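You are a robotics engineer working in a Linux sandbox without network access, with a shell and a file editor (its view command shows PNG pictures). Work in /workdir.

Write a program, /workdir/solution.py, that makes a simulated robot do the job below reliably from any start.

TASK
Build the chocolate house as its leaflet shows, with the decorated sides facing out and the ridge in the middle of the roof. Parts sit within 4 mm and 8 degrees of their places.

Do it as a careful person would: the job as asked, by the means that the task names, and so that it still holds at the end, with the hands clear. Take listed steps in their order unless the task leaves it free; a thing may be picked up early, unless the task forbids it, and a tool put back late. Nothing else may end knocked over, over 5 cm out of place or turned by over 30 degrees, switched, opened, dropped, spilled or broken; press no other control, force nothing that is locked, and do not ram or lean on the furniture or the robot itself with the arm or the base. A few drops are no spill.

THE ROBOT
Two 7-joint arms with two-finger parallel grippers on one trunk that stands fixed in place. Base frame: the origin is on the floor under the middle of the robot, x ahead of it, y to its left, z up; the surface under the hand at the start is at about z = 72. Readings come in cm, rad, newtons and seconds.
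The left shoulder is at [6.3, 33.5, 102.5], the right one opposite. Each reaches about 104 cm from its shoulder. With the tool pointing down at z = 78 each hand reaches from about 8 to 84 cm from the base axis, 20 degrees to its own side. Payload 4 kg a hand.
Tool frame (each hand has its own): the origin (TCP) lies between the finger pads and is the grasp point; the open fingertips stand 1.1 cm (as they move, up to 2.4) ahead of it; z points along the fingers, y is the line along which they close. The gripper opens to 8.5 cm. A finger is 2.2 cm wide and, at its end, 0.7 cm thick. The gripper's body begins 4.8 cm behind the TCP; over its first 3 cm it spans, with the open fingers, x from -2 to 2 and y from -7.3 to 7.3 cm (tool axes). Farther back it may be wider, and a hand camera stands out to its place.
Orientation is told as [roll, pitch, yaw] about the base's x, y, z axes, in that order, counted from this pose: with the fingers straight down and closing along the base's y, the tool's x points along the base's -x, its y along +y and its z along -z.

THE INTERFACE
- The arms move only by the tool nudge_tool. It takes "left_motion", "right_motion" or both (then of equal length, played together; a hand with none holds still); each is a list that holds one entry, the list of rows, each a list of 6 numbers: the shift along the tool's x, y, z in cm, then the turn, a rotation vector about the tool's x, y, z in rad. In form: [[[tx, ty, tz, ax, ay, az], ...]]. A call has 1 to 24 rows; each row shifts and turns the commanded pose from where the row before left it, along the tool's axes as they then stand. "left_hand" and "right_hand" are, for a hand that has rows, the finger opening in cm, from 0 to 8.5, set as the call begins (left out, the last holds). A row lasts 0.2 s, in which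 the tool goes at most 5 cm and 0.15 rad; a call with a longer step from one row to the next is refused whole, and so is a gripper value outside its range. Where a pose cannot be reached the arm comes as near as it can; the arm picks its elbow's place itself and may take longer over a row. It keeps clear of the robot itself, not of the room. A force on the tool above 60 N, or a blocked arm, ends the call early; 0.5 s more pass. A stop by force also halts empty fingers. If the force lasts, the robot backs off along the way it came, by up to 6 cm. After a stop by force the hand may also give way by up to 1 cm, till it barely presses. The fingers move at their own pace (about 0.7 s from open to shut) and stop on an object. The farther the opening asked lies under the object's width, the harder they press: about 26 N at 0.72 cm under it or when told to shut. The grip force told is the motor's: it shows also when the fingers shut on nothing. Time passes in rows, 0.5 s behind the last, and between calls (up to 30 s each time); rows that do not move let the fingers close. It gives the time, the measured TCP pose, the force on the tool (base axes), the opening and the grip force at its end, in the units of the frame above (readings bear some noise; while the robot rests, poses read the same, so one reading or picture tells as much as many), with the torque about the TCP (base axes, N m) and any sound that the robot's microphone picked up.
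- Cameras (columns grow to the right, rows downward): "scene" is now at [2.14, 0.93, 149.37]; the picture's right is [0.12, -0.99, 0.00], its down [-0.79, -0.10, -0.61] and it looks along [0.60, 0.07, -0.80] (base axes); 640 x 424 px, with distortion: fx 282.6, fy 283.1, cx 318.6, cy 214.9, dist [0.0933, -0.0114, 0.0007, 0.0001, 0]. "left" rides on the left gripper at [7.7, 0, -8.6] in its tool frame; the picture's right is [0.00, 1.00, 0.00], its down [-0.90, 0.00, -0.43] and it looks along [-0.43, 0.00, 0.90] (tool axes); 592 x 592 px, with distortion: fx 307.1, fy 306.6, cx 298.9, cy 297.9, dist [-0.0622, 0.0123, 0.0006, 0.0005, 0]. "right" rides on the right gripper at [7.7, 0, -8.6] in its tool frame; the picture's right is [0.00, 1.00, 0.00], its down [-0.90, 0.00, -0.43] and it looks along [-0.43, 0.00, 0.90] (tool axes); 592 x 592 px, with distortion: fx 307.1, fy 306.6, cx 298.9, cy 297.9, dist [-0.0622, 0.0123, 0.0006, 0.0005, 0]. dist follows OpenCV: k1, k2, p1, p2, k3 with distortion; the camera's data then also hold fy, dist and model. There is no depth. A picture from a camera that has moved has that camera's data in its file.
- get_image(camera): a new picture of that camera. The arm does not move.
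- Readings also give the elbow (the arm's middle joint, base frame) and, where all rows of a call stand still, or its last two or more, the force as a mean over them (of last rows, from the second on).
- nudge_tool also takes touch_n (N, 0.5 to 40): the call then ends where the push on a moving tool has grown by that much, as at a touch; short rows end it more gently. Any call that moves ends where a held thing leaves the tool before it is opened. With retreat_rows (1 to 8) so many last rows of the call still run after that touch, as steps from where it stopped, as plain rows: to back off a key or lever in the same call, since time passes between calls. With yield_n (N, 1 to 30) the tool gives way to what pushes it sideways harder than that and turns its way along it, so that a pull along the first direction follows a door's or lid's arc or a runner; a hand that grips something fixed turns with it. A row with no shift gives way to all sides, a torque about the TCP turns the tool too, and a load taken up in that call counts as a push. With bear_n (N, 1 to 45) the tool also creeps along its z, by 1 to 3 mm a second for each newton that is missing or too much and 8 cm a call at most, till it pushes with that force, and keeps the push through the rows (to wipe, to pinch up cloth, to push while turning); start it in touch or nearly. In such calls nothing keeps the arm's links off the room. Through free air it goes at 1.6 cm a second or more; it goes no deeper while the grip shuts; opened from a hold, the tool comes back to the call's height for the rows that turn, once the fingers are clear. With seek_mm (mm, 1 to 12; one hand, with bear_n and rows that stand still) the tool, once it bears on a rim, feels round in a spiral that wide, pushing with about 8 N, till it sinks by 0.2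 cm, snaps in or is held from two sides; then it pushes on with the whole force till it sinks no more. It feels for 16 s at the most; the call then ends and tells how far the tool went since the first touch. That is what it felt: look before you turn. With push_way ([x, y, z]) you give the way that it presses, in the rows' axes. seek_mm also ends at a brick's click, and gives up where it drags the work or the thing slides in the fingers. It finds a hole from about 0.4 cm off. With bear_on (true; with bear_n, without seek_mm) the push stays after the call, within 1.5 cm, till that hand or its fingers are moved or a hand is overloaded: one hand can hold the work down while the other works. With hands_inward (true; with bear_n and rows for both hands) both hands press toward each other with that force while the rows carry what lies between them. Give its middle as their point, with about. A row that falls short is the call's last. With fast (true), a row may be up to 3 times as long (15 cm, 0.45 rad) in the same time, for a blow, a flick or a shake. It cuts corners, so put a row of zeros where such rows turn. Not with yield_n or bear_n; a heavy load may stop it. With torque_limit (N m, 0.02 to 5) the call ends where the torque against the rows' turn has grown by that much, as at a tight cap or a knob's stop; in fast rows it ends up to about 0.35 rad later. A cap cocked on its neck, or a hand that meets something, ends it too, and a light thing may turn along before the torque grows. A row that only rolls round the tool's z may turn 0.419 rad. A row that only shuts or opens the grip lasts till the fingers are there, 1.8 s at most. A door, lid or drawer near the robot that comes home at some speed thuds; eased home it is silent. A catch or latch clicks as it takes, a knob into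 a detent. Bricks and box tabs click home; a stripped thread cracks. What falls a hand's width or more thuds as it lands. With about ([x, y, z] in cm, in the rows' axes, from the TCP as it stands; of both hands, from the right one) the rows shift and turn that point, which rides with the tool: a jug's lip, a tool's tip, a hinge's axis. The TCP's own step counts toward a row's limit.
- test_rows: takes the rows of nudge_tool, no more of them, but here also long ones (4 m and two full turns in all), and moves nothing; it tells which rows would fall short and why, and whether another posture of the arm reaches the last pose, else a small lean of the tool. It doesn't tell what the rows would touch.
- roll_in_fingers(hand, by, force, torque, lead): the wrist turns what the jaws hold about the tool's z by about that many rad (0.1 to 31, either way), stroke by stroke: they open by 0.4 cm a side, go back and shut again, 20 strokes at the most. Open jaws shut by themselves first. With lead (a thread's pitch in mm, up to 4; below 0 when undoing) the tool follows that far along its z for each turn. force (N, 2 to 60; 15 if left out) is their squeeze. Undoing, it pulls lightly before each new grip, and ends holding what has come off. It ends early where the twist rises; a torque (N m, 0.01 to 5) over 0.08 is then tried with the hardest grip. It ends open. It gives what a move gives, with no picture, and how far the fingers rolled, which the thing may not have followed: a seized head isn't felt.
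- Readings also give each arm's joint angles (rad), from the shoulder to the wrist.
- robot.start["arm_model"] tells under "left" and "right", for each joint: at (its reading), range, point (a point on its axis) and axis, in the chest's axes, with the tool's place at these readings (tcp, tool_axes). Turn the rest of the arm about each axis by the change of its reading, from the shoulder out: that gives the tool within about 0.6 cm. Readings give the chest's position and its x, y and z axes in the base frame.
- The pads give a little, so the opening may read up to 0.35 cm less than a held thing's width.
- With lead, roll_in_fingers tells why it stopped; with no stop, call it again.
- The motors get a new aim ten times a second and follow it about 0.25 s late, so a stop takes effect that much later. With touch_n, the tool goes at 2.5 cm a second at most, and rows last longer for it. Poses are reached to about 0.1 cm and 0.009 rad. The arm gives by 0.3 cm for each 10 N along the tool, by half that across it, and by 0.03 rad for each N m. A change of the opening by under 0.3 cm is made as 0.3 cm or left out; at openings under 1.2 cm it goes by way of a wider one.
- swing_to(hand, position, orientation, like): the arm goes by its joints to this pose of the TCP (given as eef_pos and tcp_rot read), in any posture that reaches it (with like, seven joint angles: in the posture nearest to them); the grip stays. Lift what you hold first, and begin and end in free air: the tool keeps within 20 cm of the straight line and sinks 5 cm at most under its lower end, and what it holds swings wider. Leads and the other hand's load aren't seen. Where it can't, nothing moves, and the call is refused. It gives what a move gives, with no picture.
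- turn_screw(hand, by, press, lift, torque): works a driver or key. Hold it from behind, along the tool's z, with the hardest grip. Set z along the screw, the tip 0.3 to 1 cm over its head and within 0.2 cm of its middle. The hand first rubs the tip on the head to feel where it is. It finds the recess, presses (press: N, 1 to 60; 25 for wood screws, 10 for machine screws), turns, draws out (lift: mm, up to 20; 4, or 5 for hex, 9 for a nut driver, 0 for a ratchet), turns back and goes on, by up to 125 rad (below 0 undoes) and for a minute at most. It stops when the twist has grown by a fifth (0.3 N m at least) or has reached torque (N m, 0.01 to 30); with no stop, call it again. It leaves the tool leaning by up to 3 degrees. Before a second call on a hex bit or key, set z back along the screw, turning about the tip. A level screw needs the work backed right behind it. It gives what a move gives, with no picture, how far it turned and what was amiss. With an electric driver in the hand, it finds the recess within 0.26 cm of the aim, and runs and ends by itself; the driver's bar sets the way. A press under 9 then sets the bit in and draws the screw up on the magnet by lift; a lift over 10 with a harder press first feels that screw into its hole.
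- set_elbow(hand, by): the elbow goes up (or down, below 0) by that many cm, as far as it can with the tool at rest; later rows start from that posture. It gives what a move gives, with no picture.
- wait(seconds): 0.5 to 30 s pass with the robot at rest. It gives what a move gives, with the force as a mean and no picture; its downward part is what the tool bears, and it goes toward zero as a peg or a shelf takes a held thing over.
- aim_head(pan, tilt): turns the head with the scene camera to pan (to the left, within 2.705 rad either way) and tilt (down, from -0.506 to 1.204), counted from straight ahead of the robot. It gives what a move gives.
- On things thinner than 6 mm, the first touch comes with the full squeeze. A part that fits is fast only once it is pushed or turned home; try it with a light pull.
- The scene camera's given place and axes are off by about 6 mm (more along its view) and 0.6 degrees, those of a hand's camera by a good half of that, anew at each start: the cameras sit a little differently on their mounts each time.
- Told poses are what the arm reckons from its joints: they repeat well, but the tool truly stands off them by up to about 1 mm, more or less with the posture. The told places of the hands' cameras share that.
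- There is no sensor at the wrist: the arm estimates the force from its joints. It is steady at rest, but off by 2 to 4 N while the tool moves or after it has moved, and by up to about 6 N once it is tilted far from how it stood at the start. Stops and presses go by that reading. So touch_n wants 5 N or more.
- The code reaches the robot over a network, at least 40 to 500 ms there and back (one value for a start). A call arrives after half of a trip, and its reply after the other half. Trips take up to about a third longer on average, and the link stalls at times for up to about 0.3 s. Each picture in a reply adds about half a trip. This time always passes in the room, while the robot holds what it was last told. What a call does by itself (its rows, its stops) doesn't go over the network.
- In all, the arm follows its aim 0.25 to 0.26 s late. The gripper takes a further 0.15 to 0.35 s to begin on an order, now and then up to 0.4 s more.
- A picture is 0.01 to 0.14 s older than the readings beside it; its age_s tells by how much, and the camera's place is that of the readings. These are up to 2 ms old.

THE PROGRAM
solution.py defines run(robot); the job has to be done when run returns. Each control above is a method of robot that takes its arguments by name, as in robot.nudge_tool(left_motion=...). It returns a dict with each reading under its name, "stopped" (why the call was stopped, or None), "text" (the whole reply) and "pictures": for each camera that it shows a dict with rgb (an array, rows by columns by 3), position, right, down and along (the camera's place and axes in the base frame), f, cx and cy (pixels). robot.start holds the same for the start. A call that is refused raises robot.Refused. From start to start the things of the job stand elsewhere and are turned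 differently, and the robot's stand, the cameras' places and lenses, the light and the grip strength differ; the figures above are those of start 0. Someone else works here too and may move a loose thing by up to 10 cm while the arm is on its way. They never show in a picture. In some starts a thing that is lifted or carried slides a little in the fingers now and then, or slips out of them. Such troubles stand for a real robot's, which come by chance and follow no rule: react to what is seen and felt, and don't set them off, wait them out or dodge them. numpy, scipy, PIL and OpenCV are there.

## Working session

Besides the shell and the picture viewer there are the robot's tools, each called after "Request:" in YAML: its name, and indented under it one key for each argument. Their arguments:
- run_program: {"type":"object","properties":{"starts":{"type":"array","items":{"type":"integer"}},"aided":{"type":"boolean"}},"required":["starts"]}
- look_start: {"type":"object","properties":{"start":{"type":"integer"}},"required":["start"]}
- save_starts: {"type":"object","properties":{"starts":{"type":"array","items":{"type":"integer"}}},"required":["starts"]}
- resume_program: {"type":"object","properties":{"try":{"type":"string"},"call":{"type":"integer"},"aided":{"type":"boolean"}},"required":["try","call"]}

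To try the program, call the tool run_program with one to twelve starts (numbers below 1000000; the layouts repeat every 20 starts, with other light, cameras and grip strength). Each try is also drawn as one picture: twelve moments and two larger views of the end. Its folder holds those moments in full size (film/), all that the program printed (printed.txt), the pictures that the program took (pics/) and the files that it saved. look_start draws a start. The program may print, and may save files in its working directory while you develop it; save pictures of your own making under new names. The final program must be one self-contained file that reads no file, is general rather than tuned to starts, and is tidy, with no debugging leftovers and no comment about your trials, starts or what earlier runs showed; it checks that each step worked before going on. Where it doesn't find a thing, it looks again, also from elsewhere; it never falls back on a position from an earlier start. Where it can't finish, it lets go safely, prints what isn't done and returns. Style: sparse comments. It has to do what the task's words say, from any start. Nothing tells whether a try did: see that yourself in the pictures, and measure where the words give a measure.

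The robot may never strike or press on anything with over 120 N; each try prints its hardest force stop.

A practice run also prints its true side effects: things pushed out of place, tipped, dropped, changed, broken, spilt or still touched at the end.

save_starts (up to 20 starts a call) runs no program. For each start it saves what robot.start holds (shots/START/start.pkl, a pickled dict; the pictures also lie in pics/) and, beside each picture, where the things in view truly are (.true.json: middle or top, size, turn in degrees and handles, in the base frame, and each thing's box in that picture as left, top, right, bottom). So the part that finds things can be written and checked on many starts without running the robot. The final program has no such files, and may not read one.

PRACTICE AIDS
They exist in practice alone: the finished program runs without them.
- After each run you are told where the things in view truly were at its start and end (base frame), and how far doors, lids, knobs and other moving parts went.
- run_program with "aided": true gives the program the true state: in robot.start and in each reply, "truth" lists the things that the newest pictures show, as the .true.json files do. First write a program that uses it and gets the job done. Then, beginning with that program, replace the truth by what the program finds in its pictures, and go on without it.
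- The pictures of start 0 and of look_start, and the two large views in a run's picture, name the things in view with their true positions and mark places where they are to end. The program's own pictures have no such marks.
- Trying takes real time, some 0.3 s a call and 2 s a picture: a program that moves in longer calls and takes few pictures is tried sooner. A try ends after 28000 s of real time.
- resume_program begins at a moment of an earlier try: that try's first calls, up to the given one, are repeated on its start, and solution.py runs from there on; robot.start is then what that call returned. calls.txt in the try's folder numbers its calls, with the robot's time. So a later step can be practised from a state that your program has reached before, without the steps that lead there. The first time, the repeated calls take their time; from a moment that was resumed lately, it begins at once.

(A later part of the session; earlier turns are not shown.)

```bash
cd /workdir && cat src/c_arm.py src/z_dev.py
```

```text
# ---------------------------------------------------------------- arms

def limb(a, b, radius):
    ball = unit(np.array([v for v in product((-1, 0, 1), repeat=3) if np.abs(v).sum() in (1, 3)], float)) * radius
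    return Shape([(ROBOT, np.vstack([a + ball, b + ball]))], 2.0)


class Arm:
    EASY = np.array([0, 0.5, 0, 1.5, 0, 1.0, 0])
    PARKED = np.array([-0.45, 0.1, 0, 1.75, 0, 1.29, 0])

    def __init__(self, robot, side):
        self.robot, self.side, self.other = robot, side, None
        start, model = robot.start, robot.start["arm_model"][side]
        chest = frame(np.array(start["chest axes"]).T, start["chest position"])
        self.zero, self.limits = np.array(model["at"]), np.array(model["range"])
        self.points, self.axes = apply(chest, model["point"]), unit(np.array(model["axis"]) @ chest[:3, :3].T)
        self.screws = np.zeros((7, 4, 4))
        self.screws[:, :3, :3] = np.cross(np.eye(3), self.axes[:, None])
        self.screws[:, :3, 3] = np.cross(self.points, self.axes)
        self.tool = chest @ frame(Rot.from_matrix(np.array(model["tool_axes"]).T).as_matrix(), model["tcp"])
        self.links = [Thing("limb", np.eye(4), shape=limb(self.points[k], self.points[k + 2], 6.8), berth=1.0)
                      for k in (1, 3)]
        self.outward, self.parked = np.sign(self.points[1, 1]), self.forward(self.PARKED[None])[0][0]
        self.hand = Thing("hand", np.eye(4), berth=2.0)
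        self.mount = Thing("mount", np.eye(4))
        self.held = self.grip = None
        self.calibrated = False
        self.read(start)
        self.lens = Picture(start["pictures"][side])
        self.camera = inv(self.pose) @ self.lens.told

    @property
    def pose(self):
        return self.hand.local

    def read(self, reply):
        turned, position, self.width, joints = (reply[f"{self.side}_{key}"] for key in (
            "tcp_rot", "eef_pos", "width", "joint angles"))
        self.hand.local = frame(Rot.from_euler("xyz", turned).as_matrix() @ DOWN, position)
        self.hand.shape = gripper(round(float(np.clip(self.width, 0, 8.5)), 1))
        self.joints = np.array(joints)
        for link, M in zip(self.links, self.forward(self.joints[None])[1][0, [2, 4]]):
            link.local = M

    def forward(self, q):
        """The tool's pose at each set of joint angles, and how the links have moved."""
        angle = (q - self.zero)[..., None, None]
        M = np.eye(4) + np.sin(angle) * self.screws + (1 - np.cos(angle)) * (self.screws @ self.screws)
        for j in range(1, 7):
            M[:, j] = M[:, j - 1] @ M[:, j]
        return M[:, 6] @ self.tool, M

    def solve(self, poses, like=None):
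        """Joint angles for each pose, and how far they are from their limits (below 0: out of reach)."""
        poses = np.reshape(poses, (-1, 4, 4))
        q = np.zeros((len(poses), 7)) + (self.EASY if like is None else like)
        low, high = self.limits.T
        free = np.array([0] * 6 + [10.0 if like is None else 0])
        for k in range(40 if like is None else 20):
            T, M = self.forward(q)
            error = np.c_[(poses - T)[:, :3, 3] / 30,
                          Rot.from_matrix(poses[:, :3, :3] @ T[:, :3, :3].transpose(0, 2, 1)).as_rotvec()]
            moving = M @ self.screws @ undone(M)
            Jt = np.concatenate([(moving @ T[:, None, :, 3:])[..., :3, 0] / 30, moving[..., [2, 0, 1], [1, 2, 0]]], 2)
            J = Jt.transpose(0, 2, 1)
            ease = (np.array([0.1, 0.05, 0.5, 0.05, 0.1, 0.1, 0.02]) * (self.EASY - q)
                    + np.maximum(0, low + 0.5 - q) - np.maximum(0, q - high + 0.5)) * (like is None and 3 < k < 32)
            step = ease + (Jt @ np.linalg.solve(J @ Jt + 2e-3 * np.eye(6), error[..., None] - J @ ease[..., None]))[..., 0]
            if like is not None and abs(error).max() < 1e-4:
                break
            q = np.clip(q + step * np.minimum(1, 0.5 / (abs(step).max(1, keepdims=True) + 1e-9)), low - free, high + free)
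            q[:, 6] = (q[:, 6] + np.pi) % (2 * np.pi) - np.pi
        margin = np.minimum(q - low - (0, 0, 0, 0.2, 0, 0, 0), high - q)
        return q, np.where(norm(error, axis=1) < 0.004, margin.min(1), -1.0)

    def bodies(self, poses, q, opening=None, load=None):
        """The arm's shapes with their poses; load is a carried shape with its pose in the tool's frame."""
        poses, M = np.reshape(poses, (-1, 4, 4)), self.forward(np.reshape(q, (-1, 7)))[1]
        bodies = [(self.hand.shape if opening is None else gripper(opening), poses)]
        if load:
            bodies.append((load[0], poses @ load[1]))
        return bodies + [(self.links[0].shape, M[:, 2]), (self.links[1].shape, M[:, 4])]

    @property
    def load(self):
        return self.held and (self.held.shape, inv(self.pose) @ self.held.pose)

    def call(self, control, **arguments):
        """Returns whether the motion ran to its end. Fingers that begin to close on a held part may come to rest first."""
        reply = getattr(self.robot, control)(**arguments)
        stopped = reply["stopped"]
        if self.held and reply[f"{self.side}_width"] < self.width - 0.2:
            reply = self.robot.wait(seconds=1)
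        for arm in (self, self.other):
            arm.read(reply)
        for arm in (self, self.other):
            if arm.held and arm.width < 0.25:
                part = arm.let_go()
                part.lost = True
                raise Trouble(f"the {part.name} slipped out of the fingers")
        return not stopped

    def move(self, poses, step=4.0, opening=None, **options):
        """Leads the tool through the poses in rows of at most step cm; returns whether it got there."""
        rows, at = [], self.pose
        for T in np.reshape(poses, (-1, 4, 4)):
            v = untwist(inv(at) @ T)
            count = int(max(norm(v[:3]) / step, norm(v[3:]) / min(0.14, 0.06 * step))) + 1
            rows += [np.r_[Rot.from_rotvec(-v[3:] * k / count).apply(v[:3]), v[3:]] / count for k in range(count)]
            at = T
        if opening is not None:
            options[f"{self.side}_hand"] = opening
        return all(self.call("nudge_tool", **{f"{self.side}_motion": [np.array(rows[k:k + 24]).tolist()]}, **options)
                   for k in range(0, len(rows), 24))

    def swing(self, T, q):
        try:
            return self.call("swing_to", hand=self.side, position=T[:3, 3].tolist(), like=q.tolist(),
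                             orientation=Rot.from_matrix(T[:3, :3] @ DOWN).as_euler("xyz").tolist())
        except self.robot.Refused:
            return False

    def set_fingers(self, opening):
        self.call("nudge_tool", **{f"{self.side}_motion": [[[0.0] * 6] * 4], f"{self.side}_hand": opening})

    def let_go(self):
        part, self.held = self.held, None
        part.set_down(part.pose)
        return part

    def both(self):
        return [(t.shape, t.pose) for arm in (self, self.other) for t in (arm.hand, *arm.links)]

    def picture(self):
        return Picture(self.robot.get_image(camera=self.side)["pictures"][self.side], self.mount, self.both())

# ---- DEV
import pickle as _pk, time as _tm, traceback as _tb, io as _io
np.set_printoptions(precision=2, suppress=True, linewidth=200)
_D = dict(npic=0, nfit=0, ncall=0, t=0, truth=None, b=None)
_log = open("log.txt", "w")
def LOG(*a):
    print("[%d %.0fs]" % (_D["ncall"], _D["t"]), *a, file=_log, flush=True)
_CL = ("Shape", "Thing", "Picture", "Arm", "Builder", "Grip", "Seat", "Plan")
def _plain(o, memo):
    if id(o) in memo: return memo[id(o)]
    if isinstance(o, Shape):
        for n, s in SHAPES.items():
            if s is o: return ("@shape", n)
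        if hasattr(o, "key"): return ("@gripper", o.key)
    if isinstance(o, (_Robot, Colours)): return None
    if type(o).__name__ in _CL:
        r = memo[id(o)] = {"@": type(o).__name__}
        for k, v in o.__dict__.items():
            r[k] = ("@rgb", o.idx) if k == "rgb" else None if k.startswith("_") else _plain(v, memo)
        return r
    if isinstance(o, dict): return {"@dict": [(_plain(k, memo), _plain(v, memo)) for k, v in o.items()]}
    if isinstance(o, set): return {"@set": [_plain(v, memo) for v in o]}
    if isinstance(o, (list, tuple)): return [_plain(v, memo) for v in o]
    return None if callable(o) else o
_snaps = open("snaps.pkl", "wb")
def SNAP(tag, **k):
    _D["nfit"] += 1
    _pk.dump((_D["nfit"], tag, _plain(dict(k, call=_D["ncall"]), {})), _snaps); _snaps.flush()
    return _D["nfit"]
_g0 = gripper
def gripper(o):
    s = _g0(o); s.key = o; return s
_pi = Picture.__init__
def _pinit(self, data, *a):
    _pi(self, data, *a); self.idx = _D["npic"]
Picture.__init__ = _pinit
_rng = np.random.default_rng(); _dropped = set(); _said = []
NDROP = 0
_w = np.array([.7, .7, 1, 1, 1.5, 1.3, 1.3, 1, 1.2, 1.2, 1, 1]); DROP_AT = set(_rng.choice(12, NDROP, False, _w / _w.sum()))
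MODES = ["hover", "hover", "early"]; MISPLACE = [0.9] * int(NDROP and _rng.random() < .4)
def _maybe_drop(s, n, k):
    b = _D["b"]; arm = next((a for a in b.arms if a.held and a.side + "_motion" in k), None) if n == "nudge_tool" else None
    if not arm or len(b.built) not in DROP_AT: return None
    key = arm.side + "_motion"; rows = k[key][0]; mode = _D.setdefault(("mode", len(b.built)), _rng.choice(MODES))
    if mode == "travel" and (not _D.get("trav") or len(rows) < 6 or "touch_n" in k): return None
    if mode == "hover" and (k.get("touch_n") != 9 or len(rows) < 4): return None
    if mode == "early" and len(rows) < 3: return None
    DROP_AT.discard(len(b.built)); i = int(_rng.integers(1, len(rows)))
    s.r.nudge_tool(**{key: [rows[:i]]}); s.r.nudge_tool(**{key: [rows[i:i + 1 + 2 * (mode == "travel")]], arm.side + "_hand": min(8.5, arm.width + 1.4)})
    if mode != "travel":
        s.r.nudge_tool(**{key: [[list(arm.pose[2, :3] * 1.5) + [0, 0, 0]] * 3]}); _D["ncall"] += 1
    o = s.r.nudge_tool(**{key: [[[0] * 6] * 4], arm.side + "_hand": 0}); _D["ncall"] += 2
    o["stopped"] = "DEV DROP"; _D["forced"] = 1; print("[%d] DROP" % _D["ncall"], mode, arm.held.name, end="; ")
    return o
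def _misplace(s, p):
    if p.part.name == "ridge" and MISPLACE: p.seat.local = p.seat.local @ shift(y=MISPLACE.pop()); print("MISPLACE", end="; ")
class _Robot:
    def __init__(s, r): s.r = r; s.start = r.start; s.Refused = r.Refused
    def __getattr__(s, n):
        def f(**k):
            try: o = _maybe_drop(s, n, k) or getattr(s.r, n)(**k)
            except s.Refused as e:
                LOG("  REFUSED", n, e); raise
            _D["ncall"] += 1; _D["t"] = o.get("time", _D["t"])
            if n == "get_image":
                _D["npic"] += 1
                if "truth" in o: _D["truth"] = o["truth"]; SNAP("truth", idx=_D["npic"], truth=repr(o["truth"]))
            else:
                for arm in _D["b"].arms:
                    h = arm.side
                    if h + "_motion" in k or k.get("hand") == h:
                        e = ""
                        if h + "_motion" in k:
                            T = arm.pose
                            for r in k[h + "_motion"][0]: T = T @ twist(r)
                            R = Rot.from_euler("xyz", o[h + "_tcp_rot"]).as_matrix() @ DOWN
                            e = "d %s err %s %.1f" % (T[:3, 3] - arm.pose[:3, 3], o[h + "_eef_pos"] - T[:3, 3], apart(T, frame(R))[1])
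                        snd = [l for l in o.get("text", "").split("\n") if "sound" in l or "heard" in l]
                        LOG("   ", n[:5], h[0], len(k[h + "_motion"][0]) if h + "_motion" in k else "", np.array(o[h + "_eef_pos"]), e, "q", np.array(o[h + "_joint angles"]), "w", o[h + "_width"], "F", o[h + "_ft_force"], (o["stopped"] or "")[:110], *snd)
            return o
        return f
def _say(a, b):
    if _said[-1:] == [b]: print('.', end='')
    elif 'slipped' in b and _D.pop('forced', 0): pass
    else: print(a, b)
    _said.append(b)
def _wrap(cls, name, pre=None, post=None):
    f = getattr(cls, name) if cls else globals().get(name)
    def g(*a, **k):
        c = pre(*a, **k) if pre else None
        t = _tm.time()
        try: r = f(*a, **k)
        except (Trouble, Stuck) as e:
            if not getattr(e, "seen", 0): e.seen = 1; LOG("TROUBLE in", name, e); _say("[%d] %s:" % (_D["ncall"], name), str(e))
            raise
        if post: post(c, r, _tm.time() - t, *a, **k)
        return r
    setattr(cls, name, g) if cls else globals().__setitem__(name, g)
def _v(T):
    v = untwist(T); return "%s %s" % (v[:3], np.degrees(v[3:]).round(1))
def _truth(t):
    c = [x for x in _D["truth"] or [] if x["name"].endswith(t.name)]
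    if not c: return ""
    x = min(c, key=lambda x: norm(x["centre"] - t.middle))
    return "TRUE off %s yaw %s/%.0f tilt %s/%.0f" % (t.middle - x["centre"], x["yaw"], np.degrees(np.arctan2(t.pose[1, 0], t.pose[0, 0])), x["tilt"], np.degrees(np.arccos(min(1, t.pose[2, 2]))))
def _fit_pre(pictures, things, scene, free, search=None, reaches=(5, 3, 2, 2)):
    return SNAP("fit", pictures=pictures, things=things, scene=scene, free=free, search=search, reaches=reaches), {n: n.local for n in free}
def _fit_post(c, r, dt, pictures, things, scene, free, *a, **k):
    LOG(" fit#%d" % c[0], [p.idx for p in pictures], "%.2f" % share(r), " ".join("%s %d/%d" % (t.name[-5:], *r[t]) for t in things if r[t][1])[:80], "|", "; ".join(n.name[-6:] + " " + _v(inv(c[1][n]) @ n.local) for n in free))
_wrap(None, "fit", _fit_pre, _fit_post)
_wrap(Builder, "__init__", lambda s, r: _D.update(b=s))
_wrap(Builder, "take", lambda s, p, *a: LOG("TAKE#%d" % SNAP("take", b=s, plan=p), p.part.name, p.arm.side, "cost %.1f" % p.cost, "lean", p.lean, "meet" * bool(p.meeting), "at", p.part.pose[:3, 3], "grip", p.grip.pose[:3, 3], p.grip.pose[:3, 2], p.grip.pose[:3, 1], "q", p.pick_q, "->", p.put_q))
_wrap(Builder, "put", lambda s, p, *a: LOG("PUT#%d" % SNAP("put", b=s, plan=p), p.part.name, p.seat.board.name, p.seat.local[:3, 3], "q", p.put_q, "FACE %.2f" % abs(unit(apply(p.arm.other.pose, p.arm.other.camera[:3, 3]) - p.seat.hover[:3, 3]) @ (p.seat.hover @ inv(p.arm.load[1]))[:3, 1])), lambda c, r, dt, s, p: LOG("DONE", p.part.name, _truth(p.part)))
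_wrap(Builder, "put", _misplace)
TILT = 0
def _tilt(s, p):
    part, arm, g = p.part, p.arm, p.grip
    if part.root.name not in STOCK or g.width > 1 or getattr(part, "_t", 0): return
    part._t = 1
    if _rng.random() > TILT: return
    a = _rng.choice([-1, 1]) * 8.0
    tool = lambda l: part.pose @ shift(z=-.4) @ turn("x", l) @ shift(z=.4) @ g.pose
    if min(arm.solve(tool(l), p.pick_q)[1][0] for l in (0, a)) < .03: return
    s.park(arm.other); s.approach(arm, tool(0) @ g.away, p.pick_q, g.opening, 8); s.measure([arm.picture()], part.root, .6)
    arm.move(tool(0) @ g.away, step=2.0); s.creep(arm, [tool(0)]); arm.set_fingers(0.0); arm.move(tool(a), step=.3); arm.set_fingers(3.0); arm.move(raised(arm.pose, 5), step=.6)
    print("TILT", part.name, a, end="; "); LOG("TILT", part.name, a)
    if _rng.random() < .2: _D["blind"] = 1; print("BLIND", end="; ")
_wrap(Builder, "take", _tilt)
_l0 = Builder.leaning
Builder.leaning = lambda s, *a: 0.0 if _D.pop("blind", 0) else _l0(s, *a)
def _lean_post(c, r, dt, s, part, *a):
    LOG("LEANING %.2f" % r, part.name, _truth(part))
    if r: print("[%d] leans %s %.2f" % (_D["ncall"], part.name, r), end="; ")
_wrap(Builder, "leaning", None, _lean_post)
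_wrap(Builder, "post_watcher", None, lambda c, r, dt, s, p: LOG("POSTED", p.watched))
_wrap(Builder, "calibrate", None, lambda c, r, dt, s, arm: LOG("MOUNT", arm.side, _v(arm.mount.local)))
_wrap(Builder, "travel", lambda s, arm, goal, q, *a: _D.update(trav=arm) or LOG("  travel#%d" % SNAP("travel", b=s, arm=arm, goal=goal, q=q, a=a), arm.side, goal[:3, 3], "q", q), lambda *a, **k: _D.update(trav=None))
_wrap(Builder, "watch", None, lambda c, r, dt, s, arm, *a: LOG("  watch %.1fs" % dt, r, (arm.pose @ arm.camera)[:3, 3]))
_wrap(Builder, "locate", lambda s, t, p, reach: SNAP("locate", b=s, thing=t, pictures=p, reach=reach), lambda c, r, dt, s, t, p, reach: LOG("LOCATE#%d %.1fs" % (c, dt), t.name, "%.2f" % r, t.middle, t.pose[:3, 1], _truth(t)))
_wrap(Builder, "find", None, lambda c, r, dt, s, t: LOG("FOUND", t.name, t.middle, t.pose[:3, 1], t.pose[:3, 2], _truth(t)))
def _hold_post(c, r, dt, s, arm, p):
    LOG(" HOLD#%d" % c[0], "SLID" * r, _v(inv(c[1]) @ arm.held.parent.local), _truth(arm.held))
    if r: print("[%d] slid" % _D["ncall"], arm.held.name, _v(inv(c[1]) @ arm.held.parent.local))
_wrap(Builder, "check_hold", lambda s, arm, p: (SNAP("hold", b=s, arm=arm, pictures=p), arm.held.parent.local), _hold_post)
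_wrap(None, "refit", lambda p, part, node, *a: node.local, lambda c, r, dt, p, part, node, *a: LOG(" REFIT %.2f" % r, part.name, "seated" * (node is part), _v(inv(c) @ node.local), _truth(part)))
_wrap(Builder, "check_seated", lambda s, parts, p: LOG("SEATED#%d" % SNAP("seated", b=s, parts=parts, pictures=p)))
_wrap(Builder, "choose", lambda s, p: SNAP("choose", b=s, places=p), lambda c, r, dt, s, p: LOG("CHOOSE#%d %.1fs" % (c, dt)))
_wrap(Builder, "advance"); _wrap(Builder, "review", lambda s: LOG("REVIEW")); _wrap(Builder, "build")
_run = run
def run(robot):
    t0 = _tm.time(); c0 = _tm.process_time()
    try: _run(_Robot(robot))
    except Exception:
        LOG(_tb.format_exc()); print(_tb.format_exc()[-600:])
    print("DEV built %d calls %d pics %d sim %.0fs real %.0fs cpu %.0fs" % (len(_D["b"].built), _D["ncall"], _D["npic"], _D["t"], _tm.time() - t0, _tm.process_time() - c0))
```

```bash
cd /workdir && cat cen.py; echo ------; cat cen2.py; echo -----; cat cen3.py; echo -----; cat dv.py | head -60; echo ----; cat ed.py; cat mk.sh fk.sh
```

```text
from dv import *
import sys
R={}
def state(d):
    name,n,pn,T=d
    if name not in R: R.clear();R[name]=Run(name);R[name].rgb=lambda i:np.zeros((592,592,3),np.float32)
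    k=R[name].get(n);b,arm=k['b'],k['arm'];part=arm.held;arm.held=None;part.set_down(T)
    others=[t for t in b.room() if t is not part]
    for a in b.arms:
        a.hand.local=a.parked;a.joints=a.PARKED.copy();a.width=8.5;a.hand.shape=gripper(8.5)
        for link,M in zip(a.links,a.forward(a.joints[None])[1][0,[2,4]]): link.local=M
    return b,part,others
def places_of(b):
    p=b.open_places();return [x for x in p if PLACES[x][0]==PLACES[p[0]][0]]
def job(d):
    b,part,others=state(d);t=time.time()
    plan=b.choose(places_of(b))
    return plan.cost,time.time()-t,[o.name for o in others if gap(part.shape,part.pose,o.shape,o.pose,.2)<.1]
if __name__=='__main__':
    from multiprocessing import Pool
    D=pickle.load(open('drops2.pkl','rb'))
    with Pool(2) as p: res=p.map(job,D,15)
    pickle.dump(res,open('cen.pkl','wb'))
    bad=[i for i,r in enumerate(res) if r[0]==np.inf];print(len(bad),'of',len(D))
    for i in bad:
        d=D[i];print(i,d[0],d[2],apply(d[3],SHAPES[d[2]].centre),'y',d[3][:3,1],res[i][2])
------
from cen import *
D=pickle.load(open('drops2.pkl','rb'));res=pickle.load(open('cen.pkl','rb'))
def job(i):
    b,part,others=state(D[i]);out=[]
    ok=lambda O:any(Plan(a,part,[],O).cost<np.inf for a in b.arms)
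    for t in others:
        if t.name in PINCHES and gap(part.shape,part.pose,t.shape,t.pose,7)<7 or t.name=='leaflet' and gap(part.shape,part.pose,t.shape,t.pose,12)<12:
            if ok([o for o in others if o is not t]):
                out.append(t.name+('(built)' if t.root.name=='base' else ''))
                if t.name=='leaflet':
                    for be in (.5,-1,-2,-3.5):
                        t.berth=max(be,.5);l=t.local;t.local=shift(.5-be if be<0 else 0)@l;k=ok(others);t.local=l;t.berth=1.5
                        if k: out.append(be);break
    return i,D[i][2],res[i][2],len(free_grips(part,others)),out
if __name__=='__main__':
    from multiprocessing import Pool
    with Pool(2) as p:
        for r in p.imap(job,[i for i,r in enumerate(res) if r[0]==np.inf]):print(*r,flush=True)
-----
from cen import *
from drops import geoms,pq
import mujoco
D=pickle.load(open('drops2.pkl','rb'));res=pickle.load(open('cen.pkl','rb'))
def push(part,others,T,step):
    A={};body='';roots=[t for t in others if t.parent is None or t.loose]
    for r in roots:
        body+=f'<body {pq(r.pose)}><freejoint/>'+geoms(r.name,r.shape,A,'density="%d"'%(10 if r.name=='leaflet' else 650))
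        for t in others:
            if t.parent is r: body+=f'<body {pq(t.local)}>'+geoms(t.name,t.shape,A,'')+'</body>'
        body+='</body>'
    body+=f'<body name="p" {pq(part.pose)}><freejoint/>'+geoms(part.name,part.shape,A,'density="1300"')+'</body>'
    body+=f'<body mocap="true" {pq(T)}>'+geoms('gr',gripper(0),A,'')+'</body>'
    xml='<mujoco><option timestep="0.001" cone="elliptic"/><default><geom friction="0.5 0.005 0.0002" condim="6" solref="0.004 1"/></default><asset>'+''.join(f'<mesh name="{k}" vertex="{v}"/>' for k,v in A.items())+'</asset><worldbody><geom type="plane" size="2 2 .1" pos="0 0 0.72"/>'+body+'</worldbody></mujoco>'
    m=mujoco.MjModel.from_xml_string(xml);d=mujoco.MjData(m);n=int(norm(step)*500)+1
    for k in range(n): d.mocap_pos[0]+=step/100/n;mujoco.mj_step(m,d)
    for k in range(1500): d.mocap_pos[0]+=(-unit(step)*.5/300 if k<300 else Z*5/1200)/100;mujoco.mj_step(m,d)
    mv=[]
    for k,t in enumerate(roots+[part]):
        q=d.qpos[7*k:7*k+7];P=frame(Rot.from_quat(np.roll(q[3:],-1)).as_matrix(),q[:3]*100)
        if t is part: t.set_down(P)
        elif apart(t.pose,P)[0]>.15: mv.append('%s %.1f/%.0f'%(t.name,*apart(t.pose,P)));t.local=inv(t.parent.pose)@P if t.parent else P
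    return mv
def job(i):
    b,part,others=state(D[i]);out=[];lee=4;t0=time.time()
    ok=lambda O:any(Plan(a,part,[],O).cost<np.inf for a in b.arms)
    tw=[t for t in others if t.name==part.name and t.root.name in STOCK]
    if tw:
        pl=min((b.best_plan(b.arms,tw[0],seats(b.base,p)) for p in places_of(b)),key=lambda p:p.cost)
        if pl.cost<np.inf and ok([t for t in others if t is not tw[0]]):
            tw[0].parent,tw[0].local=b.base,pl.seat.rest;out.append('twin');push(part,others,shift(0,0,150),np.zeros(3))
        else: out.append('twin useless' if pl.cost<np.inf else 'twin stuck')
    for k in range(4):
        if ok(others):return i,part.name,'OK',out,int(time.time()-t0)
        s=next(shoves(b.arms,part,others,lee),None)
        if s is None:break
        arm,T,q,step,met=s;lee-=bool(met)*round(norm(step)-.4);out.append((step.round(1).tolist(),[t.name for t in met],push(part,others,T,step)))
    return i,part.name,'FAIL',out,part.middle,part.pose[:3,1],int(time.time()-t0)
if __name__=='__main__':
    from multiprocessing import Pool
    with Pool(2) as p:
        for r in p.imap(job,[int(a) for a in sys.argv[1:]] or [i for i,r in enumerate(res) if r[0]==np.inf]):print(*r,flush=True)
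-----
import pickle, json, time, os
for f in sorted(os.listdir('/workdir/src')):
    if f[0] in 'abcdefg' and f.endswith('.py'): exec(compile(open('/workdir/src/'+f).read(),f,'exec'))
Robot.scene=lambda s:s.room()
np.set_printoptions(precision=2,suppress=True,linewidth=180)
def loadp(p,mount=None):
    o=pickle.load(open(p,'rb')); pic=Picture(list(o['pictures'].values())[0],mount); pic.o=o; pic.cam=list(o['pictures'])[0]; return pic
def save(n,im): cv2.imwrite(n,np.ascontiguousarray(np.clip(im,0,255).astype(np.uint8)[:,:,::-1]))
def tile(ims,n):
    h=max(i.shape[0] for i in ims);w=max(i.shape[1] for i in ims)
    ims=[np.pad(i,((0,h-i.shape[0]),(0,w-i.shape[1]),(0,0))) for i in ims];ims+=[ims[0]*0]*(-len(ims)%n)
    return np.vstack([np.hstack(ims[i:i+n]) for i in range(0,len(ims),n)])
def overlay(pic,scene,z=2,crop=None,g=.6,dots=None):
    H,W=pic.rgb.shape[:2];x0,y0,x1,y1=crop or (0,0,W,H)
    U,V=np.meshgrid(x0+(np.arange(int((x1-x0)*z))+.5)/z-.5,y0+(np.arange(int((y1-y0)*z))+.5)/z-.5);px=np.stack([U,V],-1)
    im=(np.clip(pic.sample(px),0,255)/255)**g*255
    if scene:
        idx,d,m,up=trace([(t.shape,t.pose) for t in scene],pic.pose[:3,3],pic.rays(px))
        L=(idx*100+m).reshape(U.shape);e=np.zeros(U.shape,bool);e[:-1]|=L[1:]!=L[:-1];e[:,:-1]|=L[:,1:]!=L[:,:-1]
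        im[e]=im[e]*.3+np.array([0,255,255])*.7
    im=np.ascontiguousarray(im)
    if dots is not None:
        off,st=dots.measure(2)
        for p,o,s in zip(dots.pixels,off,st):
            cv2.circle(im,(int((p[0]-x0+.5)*z),int((p[1]-y0+.5)*z)),1,(0,255,0) if abs(o)<1 and s>3 else (255,0,0),-1)
    return im
def around(pic,P,r):
    c=pic.project(np.array(P,float));return (int(c[0]-r),int(c[1]-r),int(c[0]+r),int(c[1]+r))
def world(truth):
    S=[]
    for t in truth:
        n=t['name'].replace('chocolate ','').replace('house ','')
        if n in('base','wall holder','roof holder','ridge','leaflet'):
            h=Thing(n,spot(*t['centre'][:2],t['yaw'],72-SHAPES[n].low[2]));S.append(h)
            S+=[Thing(k,spot(x,y),h) for k,x,y in STOCK.get(n,[])]
    return S
def alltruth(i):
    th={}
    for c in ['scene','left','right']:
        for t in json.load(open(f'/workdir/shots/{i}/pics/000_{c}.true.json'))['things']: th[(t['name'],tuple(t['centre']))]=t
    return list(th.values())
def handthing(st,h,w=None):
    g=Thing('hand',frame(Rot.from_euler('xyz',st[h+'_tcp_rot']).as_matrix()@DOWN,st[h+'_eef_pos']));g.shape=gripper(round(min(8.5,st[h+'_width']),1));return g

import glob,ast
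class Run:
    def __init__(s,name):
        s.dir=name if name[0]=='/' else sorted(glob.glob(f'/workdir/runs/{name}*'))[0];s.snaps={};s.truth={}
        f=open(s.dir+'/snaps.pkl','rb')
        while True:
            try:n,tag,d=pickle.load(f)
            except Exception:break
            s.snaps[n]=(tag,d)
            if tag=='truth':
                d=dict(d['@dict']);s.truth[d['idx']]=ast.literal_eval(d['truth'])
        s.files=[p for p in sorted(glob.glob(s.dir+'/pics/*.png'),key=lambda p:int(os.path.basename(p).split('_')[0])) if not os.path.basename(p).startswith('000')]
    def rgb(s,i): return cv2.imread(s.files[i-1])[:,:,::-1].astype(np.float32)
    def pic(s,i):
        d=json.load(open(s.files[i-1][:-4]+'.json'));d['rgb']=s.rgb(i);p=Picture(d);p.idx=i;return p
    def get(s,n):
----
def sub(p,a,b):
    s=open(p).read();assert s.count(a)==1,(p,a[:50],s.count(a));open(p,'w').write(s.replace(a,b))
def between_(p,a,b,new):
    s=open(p).read();i=s.index(a);j=s.index(b,i);open(p,'w').write(s[:i]+new+s[j:])
g='src/a_geom.py';v='src/b_vision.py';c='src/c_arm.py';d='src/d_plan.py';e='src/e_build.py';z='src/z_dev.py'
#!/bin/bash
cd /workdir
if [ "$1" = final ]; then cat src/[a-g]*.py > solution.py; else cat src/[a-g]*.py src/z_dev.py > solution.py; fi
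python3 -m py_compile solution.py && wc -l solution.py
#!/bin/bash
export OMP_NUM_THREADS=1 OPENBLAS_NUM_THREADS=1
cd /workdir
echo "$@" | tr ' ' '\n' | xargs -P2 -I{} sh -c 'o=$(python3 fake.py {} 2>&1 | grep -v -E "swing|no truth" | tail -3); echo "{} $(grep -o "FACE.*" /tmp/fake/{}/log.txt | cut -c7- | tr "\n" " ") F$(grep -c "watch.*False" /tmp/fake/{}/log.txt) $o"'
```

```bash
cd /workdir && cat src/b_vision.py
```

```text
# ---------------------------------------------------------------- seeing

# The colours of each material where it faces up and where it stands upright or lies in shadow.
LIT, SHADED = np.array([
    [(200, 155, 68), (135, 98, 28)], [(52, 29, 15), (38, 18, 2)], [(125, 78, 42), (70, 36, 2)],
    [(128, 80, 45), (68, 36, 2)], [(50, 26, 5), (35, 18, 2)], [(195, 160, 55), (125, 95, 15)],
    [(168, 137, 98), (105, 70, 16)], [(222, 214, 188), (105, 88, 55)], [(88, 113, 20), (62, 72, 8)],
    [(205, 115, 130), (110, 40, 35)], [(215, 185, 105), (125, 97, 40)], [(205, 202, 192), (150, 143, 125)],
    [(18, 16, 12), (22, 17, 8)], [(100, 100, 100), (100, 100, 100)]], float).swapaxes(0, 1)
GAMMA = 1.3


def shaded(material, normal):
    return SHADED[material] + (LIT - SHADED)[material] * np.clip(normal[..., 2:], 0, 1)


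class Picture:
    """A picture with its camera, and the robot's (shape, pose) bodies as they stood for it.
    Mount and slack are the corrections of the camera's told pose."""

    def __init__(self, data, mount=None, bodies=()):
        self.bodies = bodies
        self.rgb = np.asarray(data["rgb"], np.float32)
        self.focal = np.array([data["f"], data.get("fy", data["f"])])
        self.centre = np.array([data["cx"], data["cy"]])
        self.dist = np.array(data.get("dist", [0] * 5), float)
        axes = Rot.from_matrix(np.array([data["right"], data["down"], data["along"]]).T).as_matrix()
        self.told = frame(axes, data["position"])
        self.mount = mount or Thing("mount", np.eye(4))
        self.slack = Thing("slack", np.eye(4))

    @property
    def pose(self):
        return self.told @ self.mount.local @ self.slack.local

    def project(self, P):
        T = self.pose
        C = (P - T[:3, 3]) @ T[:3, :3]
        x, y = np.moveaxis(np.clip(C[..., :2] / np.maximum(C[..., 2:], 1e-3), -1.6, 1.6), -1, 0)
        k1, k2, p1, p2, k3 = self.dist
        r = x * x + y * y
        g = 1 + r * (k1 + r * (k2 + r * k3))
        return np.stack([x * g + 2 * p1 * x * y + p2 * (r + 2 * x * x),
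                         y * g + p1 * (r + 2 * y * y) + 2 * p2 * x * y], -1) * self.focal + self.centre

    def rays(self, pixels):
        xy = cv2.undistortPoints(((pixels - self.centre) / self.focal).reshape(-1, 1, 2), np.eye(3), self.dist)[:, 0]
        return unit(np.c_[xy, np.ones(len(xy))] @ self.pose[:3, :3].T)

    def meets(self, scene, rays):
        return trace([*((t.shape, t.pose) for t in scene), *self.bodies], self.pose[:3, 3], rays)

    def shows(self, pixels, margin=3):
        return ((pixels > margin) & (pixels < np.array(self.rgb.shape[1::-1]) - 1 - margin)).all(-1)

    def sample(self, pixels):
        return cv2.remap(self.rgb, pixels.astype(np.float32), None, cv2.INTER_CUBIC, borderMode=cv2.BORDER_REPLICATE)


class Edges:
    """The points of the things' outlines that a picture should show, and how well each offset across them fits."""

    STEP = 0.25

    def __init__(self, picture, things, scene):
        self.picture, self.things = picture, things
        self.local = np.vstack([t.shape.points for t in things])
        self.which = np.repeat(np.arange(len(things)), [len(t.shape.points) for t in things])
        P = self.points()
        pixels = picture.project(P)
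        along = picture.project(P + 0.01 * np.vstack([t.shape.tangents @ t.pose[:3, :3].T for t in things])) - pixels
        eye = picture.pose[:3, 3]
        distance = norm(P - eye, axis=1)
        self.normal = unit(along)[:, ::-1] * (1, -1)
        keep = picture.shows(pixels, 5) & (norm(along, axis=1) * distance > 0.003 * picture.focal[0])
        keep[0] |= not keep.any()
        pixels, distance = pixels[keep], distance[keep]
        self.select(keep)
        probes = pixels + np.array([-1.0, 1.0, -5.0, 5.0])[:, None, None] * self.normal
        index, depth, material, normal = (a.reshape(4, -1, *a.shape[1:]) for a in picture.meets(scene, picture.rays(probes)))
        own = np.array([scene.index(t) for t in things])[self.which]
        on_edge = ((index[:2] == own) & (abs(depth[:2] - distance) < 0.15 + 0.012 * distance)).any(0)
        colour = shaded(material, normal)
        contrast = colour[1] - colour[0]
        keep = (on_edge & (depth[:2].min(0) > distance - 0.3 - 0.02 * distance) & (material < ROBOT).all(0)
                & (material[0] != material[1]) & picture.shows(pixels, 5))
        self.select(keep)
        self.pixels, self.contrast = pixels[keep], unit(contrast[keep])

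    def select(self, keep):
        self.local, self.which, self.normal = self.local[keep], self.which[keep], self.normal[keep]

    def points(self):
        T = np.array([t.pose for t in self.things])[self.which]
        return np.einsum("nij,nj->ni", T[:, :3, :3], self.local) + T[:, :3, 3]

    def offsets(self):
        return ((self.picture.project(self.points()) - self.pixels) * self.normal).sum(1)

    def strength(self, reach):
        """The colour step per pixel at the offsets -reach..reach, counted as far as it goes the expected way."""
        if not len(self.pixels):
            return np.zeros((0, round(2 * reach / self.STEP) + 1))
        s = np.arange(-reach - 2, reach + 2.01, self.STEP)
        line = self.pixels[:, None] + s[:, None] * self.normal[:, None]
        side = self.normal[:, None, ::-1] * (1, -1)
        profile = sum(self.picture.sample(line + k * side) for k in (-1, 0, 1)) / 3
        light = (np.maximum(profile, 0) / 255) ** GAMMA
        step = gaussian_filter1d(light, 0.6 / self.STEP, axis=1, order=1)[:, 8:-8] / self.STEP
        agree = (unit(np.gradient(profile, axis=1)[:, 8:-8]) * self.contrast[:, None]).sum(2)
        level = np.maximum(light.mean((1, 2)), 0.003) ** (1 / GAMMA)
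        slope = 255 / GAMMA * level ** (1 - GAMMA) / (0.5 + 1.3 * level)
        return norm(step, axis=2) * np.clip(0.6 + 0.6 * agree, 0.1, 1) * slope[:, None]

    def measure(self, reach):
        """The offset of the best edge near each point, and its strength."""
        S = self.strength(reach)
        peak = np.zeros_like(S)
        peak[:, 1:-1] = S[:, 1:-1] * (S[:, 1:-1] >= S[:, :-2]) * (S[:, 1:-1] > S[:, 2:])
        s = np.linspace(-reach, reach, S.shape[1])
        k = (peak / (1 + (1.5 * s / reach) ** 2)).argmax(1).clip(1, len(s) - 2)
        i = np.arange(len(k))
        a, b, c = S[i, k - 1], S[i, k], S[i, k + 1]
        return s[k] + self.STEP * np.clip((a - c) / (2 * (a - 2 * b + c) - 1e-9), -1, 1), peak[i, k]


def spread(xyz, degrees):
    return np.r_[np.broadcast_to(xyz, 3), np.radians(np.broadcast_to(degrees, 3))] + 1e-6


def fit(pictures, things, scene, free, search=None, reaches=(5, 3, 2, 2)):
    """Moves the free nodes (node: spread of its pose) till the things' edges lie on those in the pictures.
    Returns, for each thing, the share of its edge points that were found, and their number."""
    nodes, start = list(free), [n.local for n in free]
    sigma = np.concatenate([free[n] for n in nodes])

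    def set_to(x):
        for k, node in enumerate(nodes):
            node.local = start[k] @ twist((x * sigma)[6 * k:6 * k + 6])

    def linearise(x):
        set_to(x)
        edges = [Edges(p, things, scene) for p in pictures]
        J = np.zeros((sum(len(e.pixels) for e in edges), len(x)))
        for k in np.nonzero(sigma > 2e-6)[0]:
            set_to(x + 0.01 * np.eye(len(x))[k])
            J[:, k] = np.concatenate([e.offsets() for e in edges]) / 0.01
        set_to(x)
        return edges, J

    x = np.zeros(len(sigma))
    if search:
        edges, J = linearise(x)
        x = coarse_search(edges, J, np.repeat([n in search for n in nodes], 6))
    for reach in reaches:
        edges, J = linearise(x)
        offset, strength = (np.concatenate(a) for a in zip(*[e.measure(reach) for e in edges]))
        trust = np.clip((strength - 2) / 10, 0, 1) / 0.6 ** 2
        step = np.zeros(len(x))
        for scale in (reach / 2, reach / 3, reach / 4, reach / 4, reach / 5):
            w = trust / (1 + ((offset - J @ step) / scale) ** 2) ** 2
            step = np.linalg.solve((J.T * w) @ J + np.eye(len(x)), (J.T * w) @ offset - x)
        x = x + step
    set_to(x)
    found = (abs(offset - J @ step) < 1.0) & (strength > 3)
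    which = np.concatenate([e.which for e in edges])
    return {t: (found[which == k].sum(), (which == k).sum()) for k, t in enumerate(things)}


def share(found):
    hits, total = np.sum(list(found.values()), 0)
    return hits / (total + 8)


def agreement(pictures, part, scene, expected):
    """How well the pictures bear out the part's pose, from 0 to 1. Half of it is the share of its edge points found,
    out of at least so many, half the share of those that tell about the motion that is borne out least."""
    rows, found = [], []
    for picture in pictures:
        edges = Edges(picture, [part], scene)
        P = edges.points()
        slope = np.stack([((picture.project(P + 0.01 * a) - edges.pixels) * edges.normal).sum(1) for a in (X, Y, Z)], 1)
        allowed = np.clip(8 * norm(slope, axis=1), 1, 2)
        rows.append(10 * np.c_[slope, np.cross(P - part.middle, slope) / 3] / allowed[:, None])
        offset, strength = edges.measure(3)
        found.append((abs(offset) < allowed) & (strength > 3))
    J, found = np.vstack(rows), np.concatenate(found)
    weakest = eigh((J.T * found) @ J + 1.2 * np.eye(6), J.T @ J + 2 * np.eye(6), eigvals_only=True)[0]
    return ((found.sum() + 5) / (max(len(found), expected) + 10) + weakest) / 2


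def refit(pictures, part, node, scene, close, wide):
    """Fits the part by moving the node that carries it: within the close spread, unless a search within one of the
    wide ones agrees clearly better, in edges and in colours. Returns the agreement."""
    slacks = {p.slack: spread(0.07, 0) for p in pictures[1:]}
    start, best, views = {n: n.local for n in (node, *slacks)}, None, []
    expected = 0.9 * sum(len(Edges(p, [part], scene).pixels) for p in pictures)
    afar = [(shift(x, 0, z), wide[0]) for z in (1.0, 2.0, 0, -1.0) for x in (0, -1.0, 1.0) if x or z]
    for k, (offset, reach) in enumerate([(np.eye(4), reach) for reach in (close, *wide)] + afar):
        if k and best[1] > (0.78 if k <= len(wide) else 0.55):
            break
        node.local = node.local @ offset
        if k:
            fit(pictures, [part], scene, {node: reach}, [node], (5,))
        fit(pictures, [part], scene, {node: np.maximum(close, reach / 3), **slacks}, None, (3, 2, 2))
        agrees = agreement(pictures, part, scene, expected)
        value = agrees - (k > 0) * max(0.08, 0.5 - expected / 60) - 0.08 * (k > len(wide))
        if not k:
            nearest = part.pose
        elif value > best[0] - 0.1 and not near(part.pose, nearest, 0.1, 1.5):
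            views = views or [Colours(p, [t for t in scene if t is not part]) for p in pictures]
            new, old = (rating(views, [(part.shape, np.eye(4))], T) for T in (part.pose, nearest))
            value += np.clip((new - old) / (max(abs(new), abs(old)) + 1), -1, 0.15)
        if not k or value > best[0]:
            best = value, agrees, node.local
        for n in start:
            n.local = start[n]
    node.local = best[2]
    return best[1]


def coarse_search(edges, J, active):
    """The linearised pose change, within about three spreads, that puts most points on edges."""
    if not len(J):
        return np.zeros(J.shape[1])
    reach = int(np.clip(3 * np.percentile(norm(J[:, active], axis=1), 90), 6, 60))
    S = np.vstack([e.strength(reach) for e in edges])
    pick = np.linspace(0, len(J) - 1, min(len(J), 400)).astype(int)
    S, J = (S / (S + 10))[pick], J[pick]
    rng = np.random.default_rng(0)
    tries, width, blur = np.zeros((1, J.shape[1])), 1.4, reach / 10
    for count in (4000, 1500, 1500, 1000, 1000, 600):
        field = gaussian_filter1d(S, max(blur, 0.7) / Edges.STEP, axis=1)
        field = np.pad(field - field.mean(1, keepdims=True), ((0, 0), (1, 1)))
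        tries = np.vstack([tries, tries[rng.integers(len(tries), size=count)]
                           + rng.normal(size=(count, J.shape[1])) * width * active])
        k = np.rint((tries @ J.T + reach) / Edges.STEP + 1).astype(int).clip(0, field.shape[1] - 1)
        score = field[np.arange(len(J)), k].mean(1) - 0.001 * (tries ** 2).sum(1)
        tries = tries[np.argsort(-score)[:max(5, count // 100)]]
        width, blur = min(width * 0.55, 0.4), blur * 0.6
    return tries[0]


def grooves_in_front(pictures, slab, scene):
    """Whether the pictures show the slab's grooves on its model's front, and a smooth middle on its back."""
    x, z = np.meshgrid(np.add.outer((-2, 0, 2), np.linspace(-0.7, 0.7, 15)), np.linspace(0, 5.3, 18))
    vote = 0
    for picture in pictures:
        eye = picture.pose[:3, 3]
        facing = unit(apply(inv(slab.pose), eye) - slab.shape.centre)[1]
        P = apply(slab.pose, np.stack([x, np.full_like(x, 0.3 * np.sign(facing)), z], -1))
        pixels = picture.project(P)
        seen = (picture.meets(scene, picture.rays(pixels))[0].reshape(x.shape) == scene.index(slab)) & picture.shows(pixels)
        light = np.log(picture.sample(pixels).clip(0).mean(2) + 15).reshape(18, 3, 15)
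        dips = light - np.linspace(light[..., 0], light[..., -1], 15, axis=-1)
        for k, rows in enumerate(seen.reshape(18, 3, 15).all(2).T):
            if rows.sum() > 3:
                vote -= facing * rows.mean() * np.clip(np.log(np.ptp(np.median(dips[rows, k], 0)) / 0.09 + 1e-6), -1, 1)
    return vote >= 0


def tone(rgb):
    """Brightness and two hues of the colours, in units of their usual scatter."""
    r, g, b = np.moveaxis(np.log(np.maximum(rgb, 0) + 20), -1, 0)
    return np.stack([(r + g) / 0.36, (r - g) / 0.045, (g - b) / 0.17], -1)


def likelihood(tones, material, normal):
    """How likely the tones are for the material, which may lie in shadow, mirror the lamps or be too dark for the camera."""
    shadow, total = 0.3 * (tone(LIT) - tone(SHADED))[material], 0
    stretch = 1 + (shadow ** 2).sum(-1)
    for weight, gloss in ((0.04, 0), (0.015, 0.012), (0.01, 0.04), (0.012, -0.002)):
        off = tones - tone(255 * ((shaded(material, normal) / 255) ** 2.2 + gloss).clip(0) ** (1 / 2.2))
        total = total + weight / (1 + ((off ** 2).sum(-1) - (off * shadow).sum(-1) ** 2 / stretch) / 5) ** 4
    return total / np.sqrt(stretch)


class Colours:
    """Tells how much better a picture's colours fit the scene with one more thing in it."""

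    def __init__(self, picture, scene):
        self.picture, self.eye = picture, picture.pose[:3, 3]
        rgb = cv2.GaussianBlur(picture.rgb, (0, 0), 0.7)
        rows, columns = np.indices(rgb.shape[:2])
        grid = np.stack([columns, rows], -1)[::3, ::3] + 1.0
        _, self.depth, material, normal = (a.reshape(*grid.shape[:2], *a.shape[1:])[rows // 3, columns // 3]
                                           for a in picture.meets(scene, picture.rays(grid)))
        self.bare = material == TABLE
        table = self.bare & (norm((tone(rgb) - tone(LIT[TABLE])) / (3.5, 2, 2), axis=-1) < 1)
        if table.sum() > 200:
            rgb = rgb * (LIT[TABLE] / np.median(rgb[table], 0))[[0, 1, 1]]
        self.tones = tone(rgb)
        cells = tuple(np.moveaxis((self.tones - self.tones.min((0, 1))).astype(int), -1, 0))
        counts = np.zeros([c.max() + 1 for c in cells])
        np.add.at(counts, cells, 1 / rows.size)
        glare = self.bare * np.clip((rgb[..., 1] - 195) / 30, 0, 1)
        self.plain = (0.3 * gaussian_filter(counts, 0.7)[cells] + 0.0005 + 0.02 * glare + 0.015 * (material == PAPER)
                      + 0.7 * likelihood(self.tones, material, normal) * (material < ROBOT))
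        self.gains, self.known = np.zeros((len(LIT), 3, *rows.shape), np.float32), set()

    def discount(self, earlier):
        """Explains away the clutter that an earlier view from the same place shows alike."""
        if near(self.picture.told, earlier.picture.told, 0.3, 0.3):
            self.plain += 0.1 * (earlier.bare & (norm(self.tones - earlier.tones, axis=-1) < 1))

    def scorer(self, bodies, pose, count):
        """A function that rates poses, near the given one, of the (shape, local pose) bodies."""
        corners = np.vstack([apply(pose @ T, shape.corners) for shape, T in bodies]) - self.eye
        ahead = unit(corners.mean(0))
        axes = np.linalg.svd(corners - np.outer(corners @ ahead, ahead), False)[2][:2]
        flat = corners @ axes.T / np.maximum(corners @ ahead, 3)[:, None]
        cell = np.sqrt(np.ptp(flat, axis=0).prod() / count)
        grid = np.stack(np.meshgrid(*(np.arange(a + cell / 2, b + cell / 2, cell) for a, b in zip(flat.min(0), flat.max(0)))), -1)
        rays = unit(ahead + grid.reshape(-1, 2) @ axes)
        hits = trace([(shape, pose @ T) for shape, T in bodies], self.eye, rays)
        rays, _, depth, material, normal = (a[hits[0] >= 0] for a in (rays, *hits))
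        points, facing = apply(inv(pose), self.eye + rays * depth[:, None]), normal @ pose[:3, :3]
        area = (cell * depth) ** 2 / np.maximum(0.15, -(rays * normal).sum(1))
        for kind, up in product(set(material) - self.known, range(3)):
            self.gains[kind, up] = np.log(0.12 + 0.88 * likelihood(self.tones, kind, up / 2 * Z) / self.plain).clip(None, 2.5)
        self.known.update(material)

        def score(poses):
            turned = poses[:, :3, :3].transpose(0, 2, 1)
            P, N = points @ turned + poses[:, None, :3, 3], facing @ turned
            pixels, distance = self.picture.project(P), norm(P - self.eye, axis=2)
            shown = self.picture.shows(pixels, 0)
            at = tuple(np.moveaxis(np.rint(pixels * shown[..., None]).astype(int)[..., ::-1], -1, 0))
            weight = area * np.maximum(0, ((self.eye - P) * N).sum(2)) / distance * (shown & (distance < self.depth[at] + 0.6))
            gain = self.gains[(material, np.rint(2 * N[..., 2].clip(0, 1)).astype(int), *at)]
            return (weight * gain * ((self.eye[2] - TABLE_Z) / distance) ** 2).sum(1)

        return score


def rating(views, bodies, pose):
    return sum(view.scorer(bodies, pose, 2500)(pose[None])[0] for view in views)


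def scan(views, bodies, groups, sway):
    """The poses at which the bodies best explain the colours, with their scores. The search begins with the groups
    of like-turned poses and then lets the best of them sway by about so much."""
    def rate(pose, count):
        scorers = [view.scorer(bodies, pose, count) for view in views]
        return lambda poses: sum(score(poses) for score in scorers)

    found = []
    for poses in groups:
        scores = rate(poses[len(poses) // 2], 120)(poses)
        found += [(scores[k], poses[k]) for k in np.argsort(-scores)[:12]]
    centre, best, rng = bodies[0][0].centre, [], np.random.default_rng(0)
    for _, T in sorted(found, key=lambda f: -f[0]):
        if len(best) < 10 and not any(near(T @ shift(*centre), B @ shift(*centre), 4, 40) for B in best):
            best.append(T)
    found = []
    for T in best:
        for count, width in ((300, 1), (300, 0.7), (800, 0.4), (1500, 0.2)):
            score = rate(T, count)
            for _ in range(3):
                pivot = shift(*apply(T, centre))
                tries = np.array([T] + [pivot @ twist(v) @ inv(pivot) @ T for v in rng.normal(size=(40, 6)) * sway * width])
                scores = score(tries)
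                T = tries[scores.argmax()]
        found.append((scores.max(), T))
    return sorted(found, key=lambda f: -f[0])
```

```bash
cd /workdir && ls runs/025_start688 runs/026_start688; tail -5 runs/026_start688/log.txt | cut -c1-250; export OMP_NUM_THREADS=1; time timeout 560 python cen2.py
```

```text
runs/025_start688:
calls.txt
film
film.png
pics
printed.txt
solution.py

runs/026_start688:
calls.txt
film
film.png
pics
printed.txt
solution.py
10 gable ['base'] 12 ['gable(built)']
16 roof slab ['roof holder', 'roof slab'] 2 ['roof slab']
18 roof slab [] 0 ['leaflet', 0.5]
29 tree ['base'] 0 []
34 fence ['base', 'tree'] 0 []
51 roof slab ['roof holder', 'leaflet'] 0 ['leaflet', -3.5]
52 roof slab ['roof holder'] 0 ['leaflet', -1]
84 roof slab ['roof holder'] 0 ['roof slab']
94 tree ['roof holder', 'fence'] 0 ['fence']
122 roof slab ['base'] 0 []
153 roof slab ['roof holder'] 0 ['roof slab']
186 roof slab ['roof holder'] 0 ['leaflet', -2]
219 roof slab ['roof holder'] 0 []
255 roof slab ['roof holder', 'roof slab'] 0 ['roof slab']
258 roof slab ['roof holder'] 0 ['leaflet', -2]
288 roof slab ['roof holder'] 0 []
296 ridge ['roof holder'] 21 []
324 roof slab ['roof holder'] 0 ['leaflet', -1]
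327 roof slab ['roof holder', 'fence'] 0 ['fence', 'tree']
333 tree ['roof holder', 'fence', 'tree'] 0 ['fence']
335 tree ['base', 'roof holder'] 0 []
357 roof slab ['roof holder'] 0 ['roof slab']
394 roof slab ['roof holder', 'roof slab'] 0 ['roof slab']
396 roof slab ['roof holder', 'fence'] 0 ['fence', 'tree']
434 fence [] 0 ['tree(built)', 'leaflet', 0.5]
450 roof slab ['roof holder', 'roof slab'] 0 ['roof slab']
451 roof slab ['roof holder', 'fence'] 12 ['fence', 'tree']
480 roof slab ['roof holder'] 0 ['roof slab']
483 roof slab ['roof holder'] 0 ['leaflet', -1]
485 roof slab ['base', 'roof holder'] 0 []
513 roof slab ['roof holder', 'fence'] 0 ['fence', 'tree']
538 gable ['wall holder'] 18 []
549 roof slab ['roof holder'] 11 []
582 roof slab ['roof holder', 'fence'] 12 ['fence', 'tree']tail: cannot open 'runs/026_start688/log.txt' for reading: No such file or directory

real	2m58.162s
user	5m41.501s
sys	0m2.879s
```

```bash
cd /workdir && cat drops2.py | head -50; cat x_drag.py | head -50; grep -n "wait" runs/024_start688/calls.txt | head
```

```text
from drops import *
def job(name):
    r=Run(name);r.rgb=lambda i:np.zeros((592,592,3),np.float32);rng=np.random.default_rng(int(name[-2:]));out=[];done=set()
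    for n,(tag,_) in r.snaps.items():
        if tag!='travel':continue
        k=r.get(n);b,arm=k['b'],k['arm']
        if not arm.held or len(b.built) in done:continue
        done.add(len(b.built));part=arm.held
        way=route(arm,k['goal'],k['q'],b.obstacles(arm))
        if way is None:continue
        W=np.concatenate([between(arm.pose,way[0][0],3),way[0],[k['goal']]])
        for j in (rng.integers(3),rng.integers(len(W)),len(W)-1-rng.integers(3)):
            out.append((name,n,part.name,fall(part,W[j]@arm.load[1],[t for t in b.room() if t is not part],rng)))
    return out
if __name__=='__main__':
    from multiprocessing import Pool
    with Pool(2) as p: D=sum(p.map(job,sys.argv[1:],1),[])
    pickle.dump(D,open('drops2.pkl','wb'));print(Counter(d[2] for d in D))

def run(robot):
    np.set_printoptions(precision=2, suppress=True)
    for h in ("left", "right"): robot.start["pictures"][h] = robot.get_image(camera=h)["pictures"][h]
    b = Builder(robot); arm = b.arms[0]
    def truth(cam):
        o = robot.get_image(camera=cam)
        for t in o["truth"]:
            if "slab" in t["name"] or "roof holder" in t["name"] or "leaflet" in t["name"]: print("  ", t["name"], t["centre"], t["yaw"], t["tilt"])
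    T = frame(DOWN, (69.5, 27.4, 90)) @ turn("z", 0)
    q = arm.solve(T)[0][0]; print(arm.swing(T, q), arm.pose[:3, 3], q)
    truth("left")
    arm.set_fingers(2.0)
    arm.move(frame(DOWN, (69.5, 27.4, 77)), step=2)
    arm.move(frame(DOWN, (69.5, 27.4, 75.6)), step=0.2, touch_n=6); print("touch", arm.pose[:3, 3])
    truth("left")
    for k in range(2):
        d = inv(arm.pose)[:3, :3] @ np.array([-2.2, -0.2, 0]) / 16
        o = robot.nudge_tool(left_motion=[[list(d) + [0, 0, 0]] * 16], bear_n=6); arm.read(o)
        print(o["time"], arm.pose[:3, 3], o["left_ft_force"], o["stopped"])
        truth("left")
    arm.move(raised(arm.pose, 12), step=1); truth("left")
120:120 240.0 s wait
193:193 423.8 s wait
```

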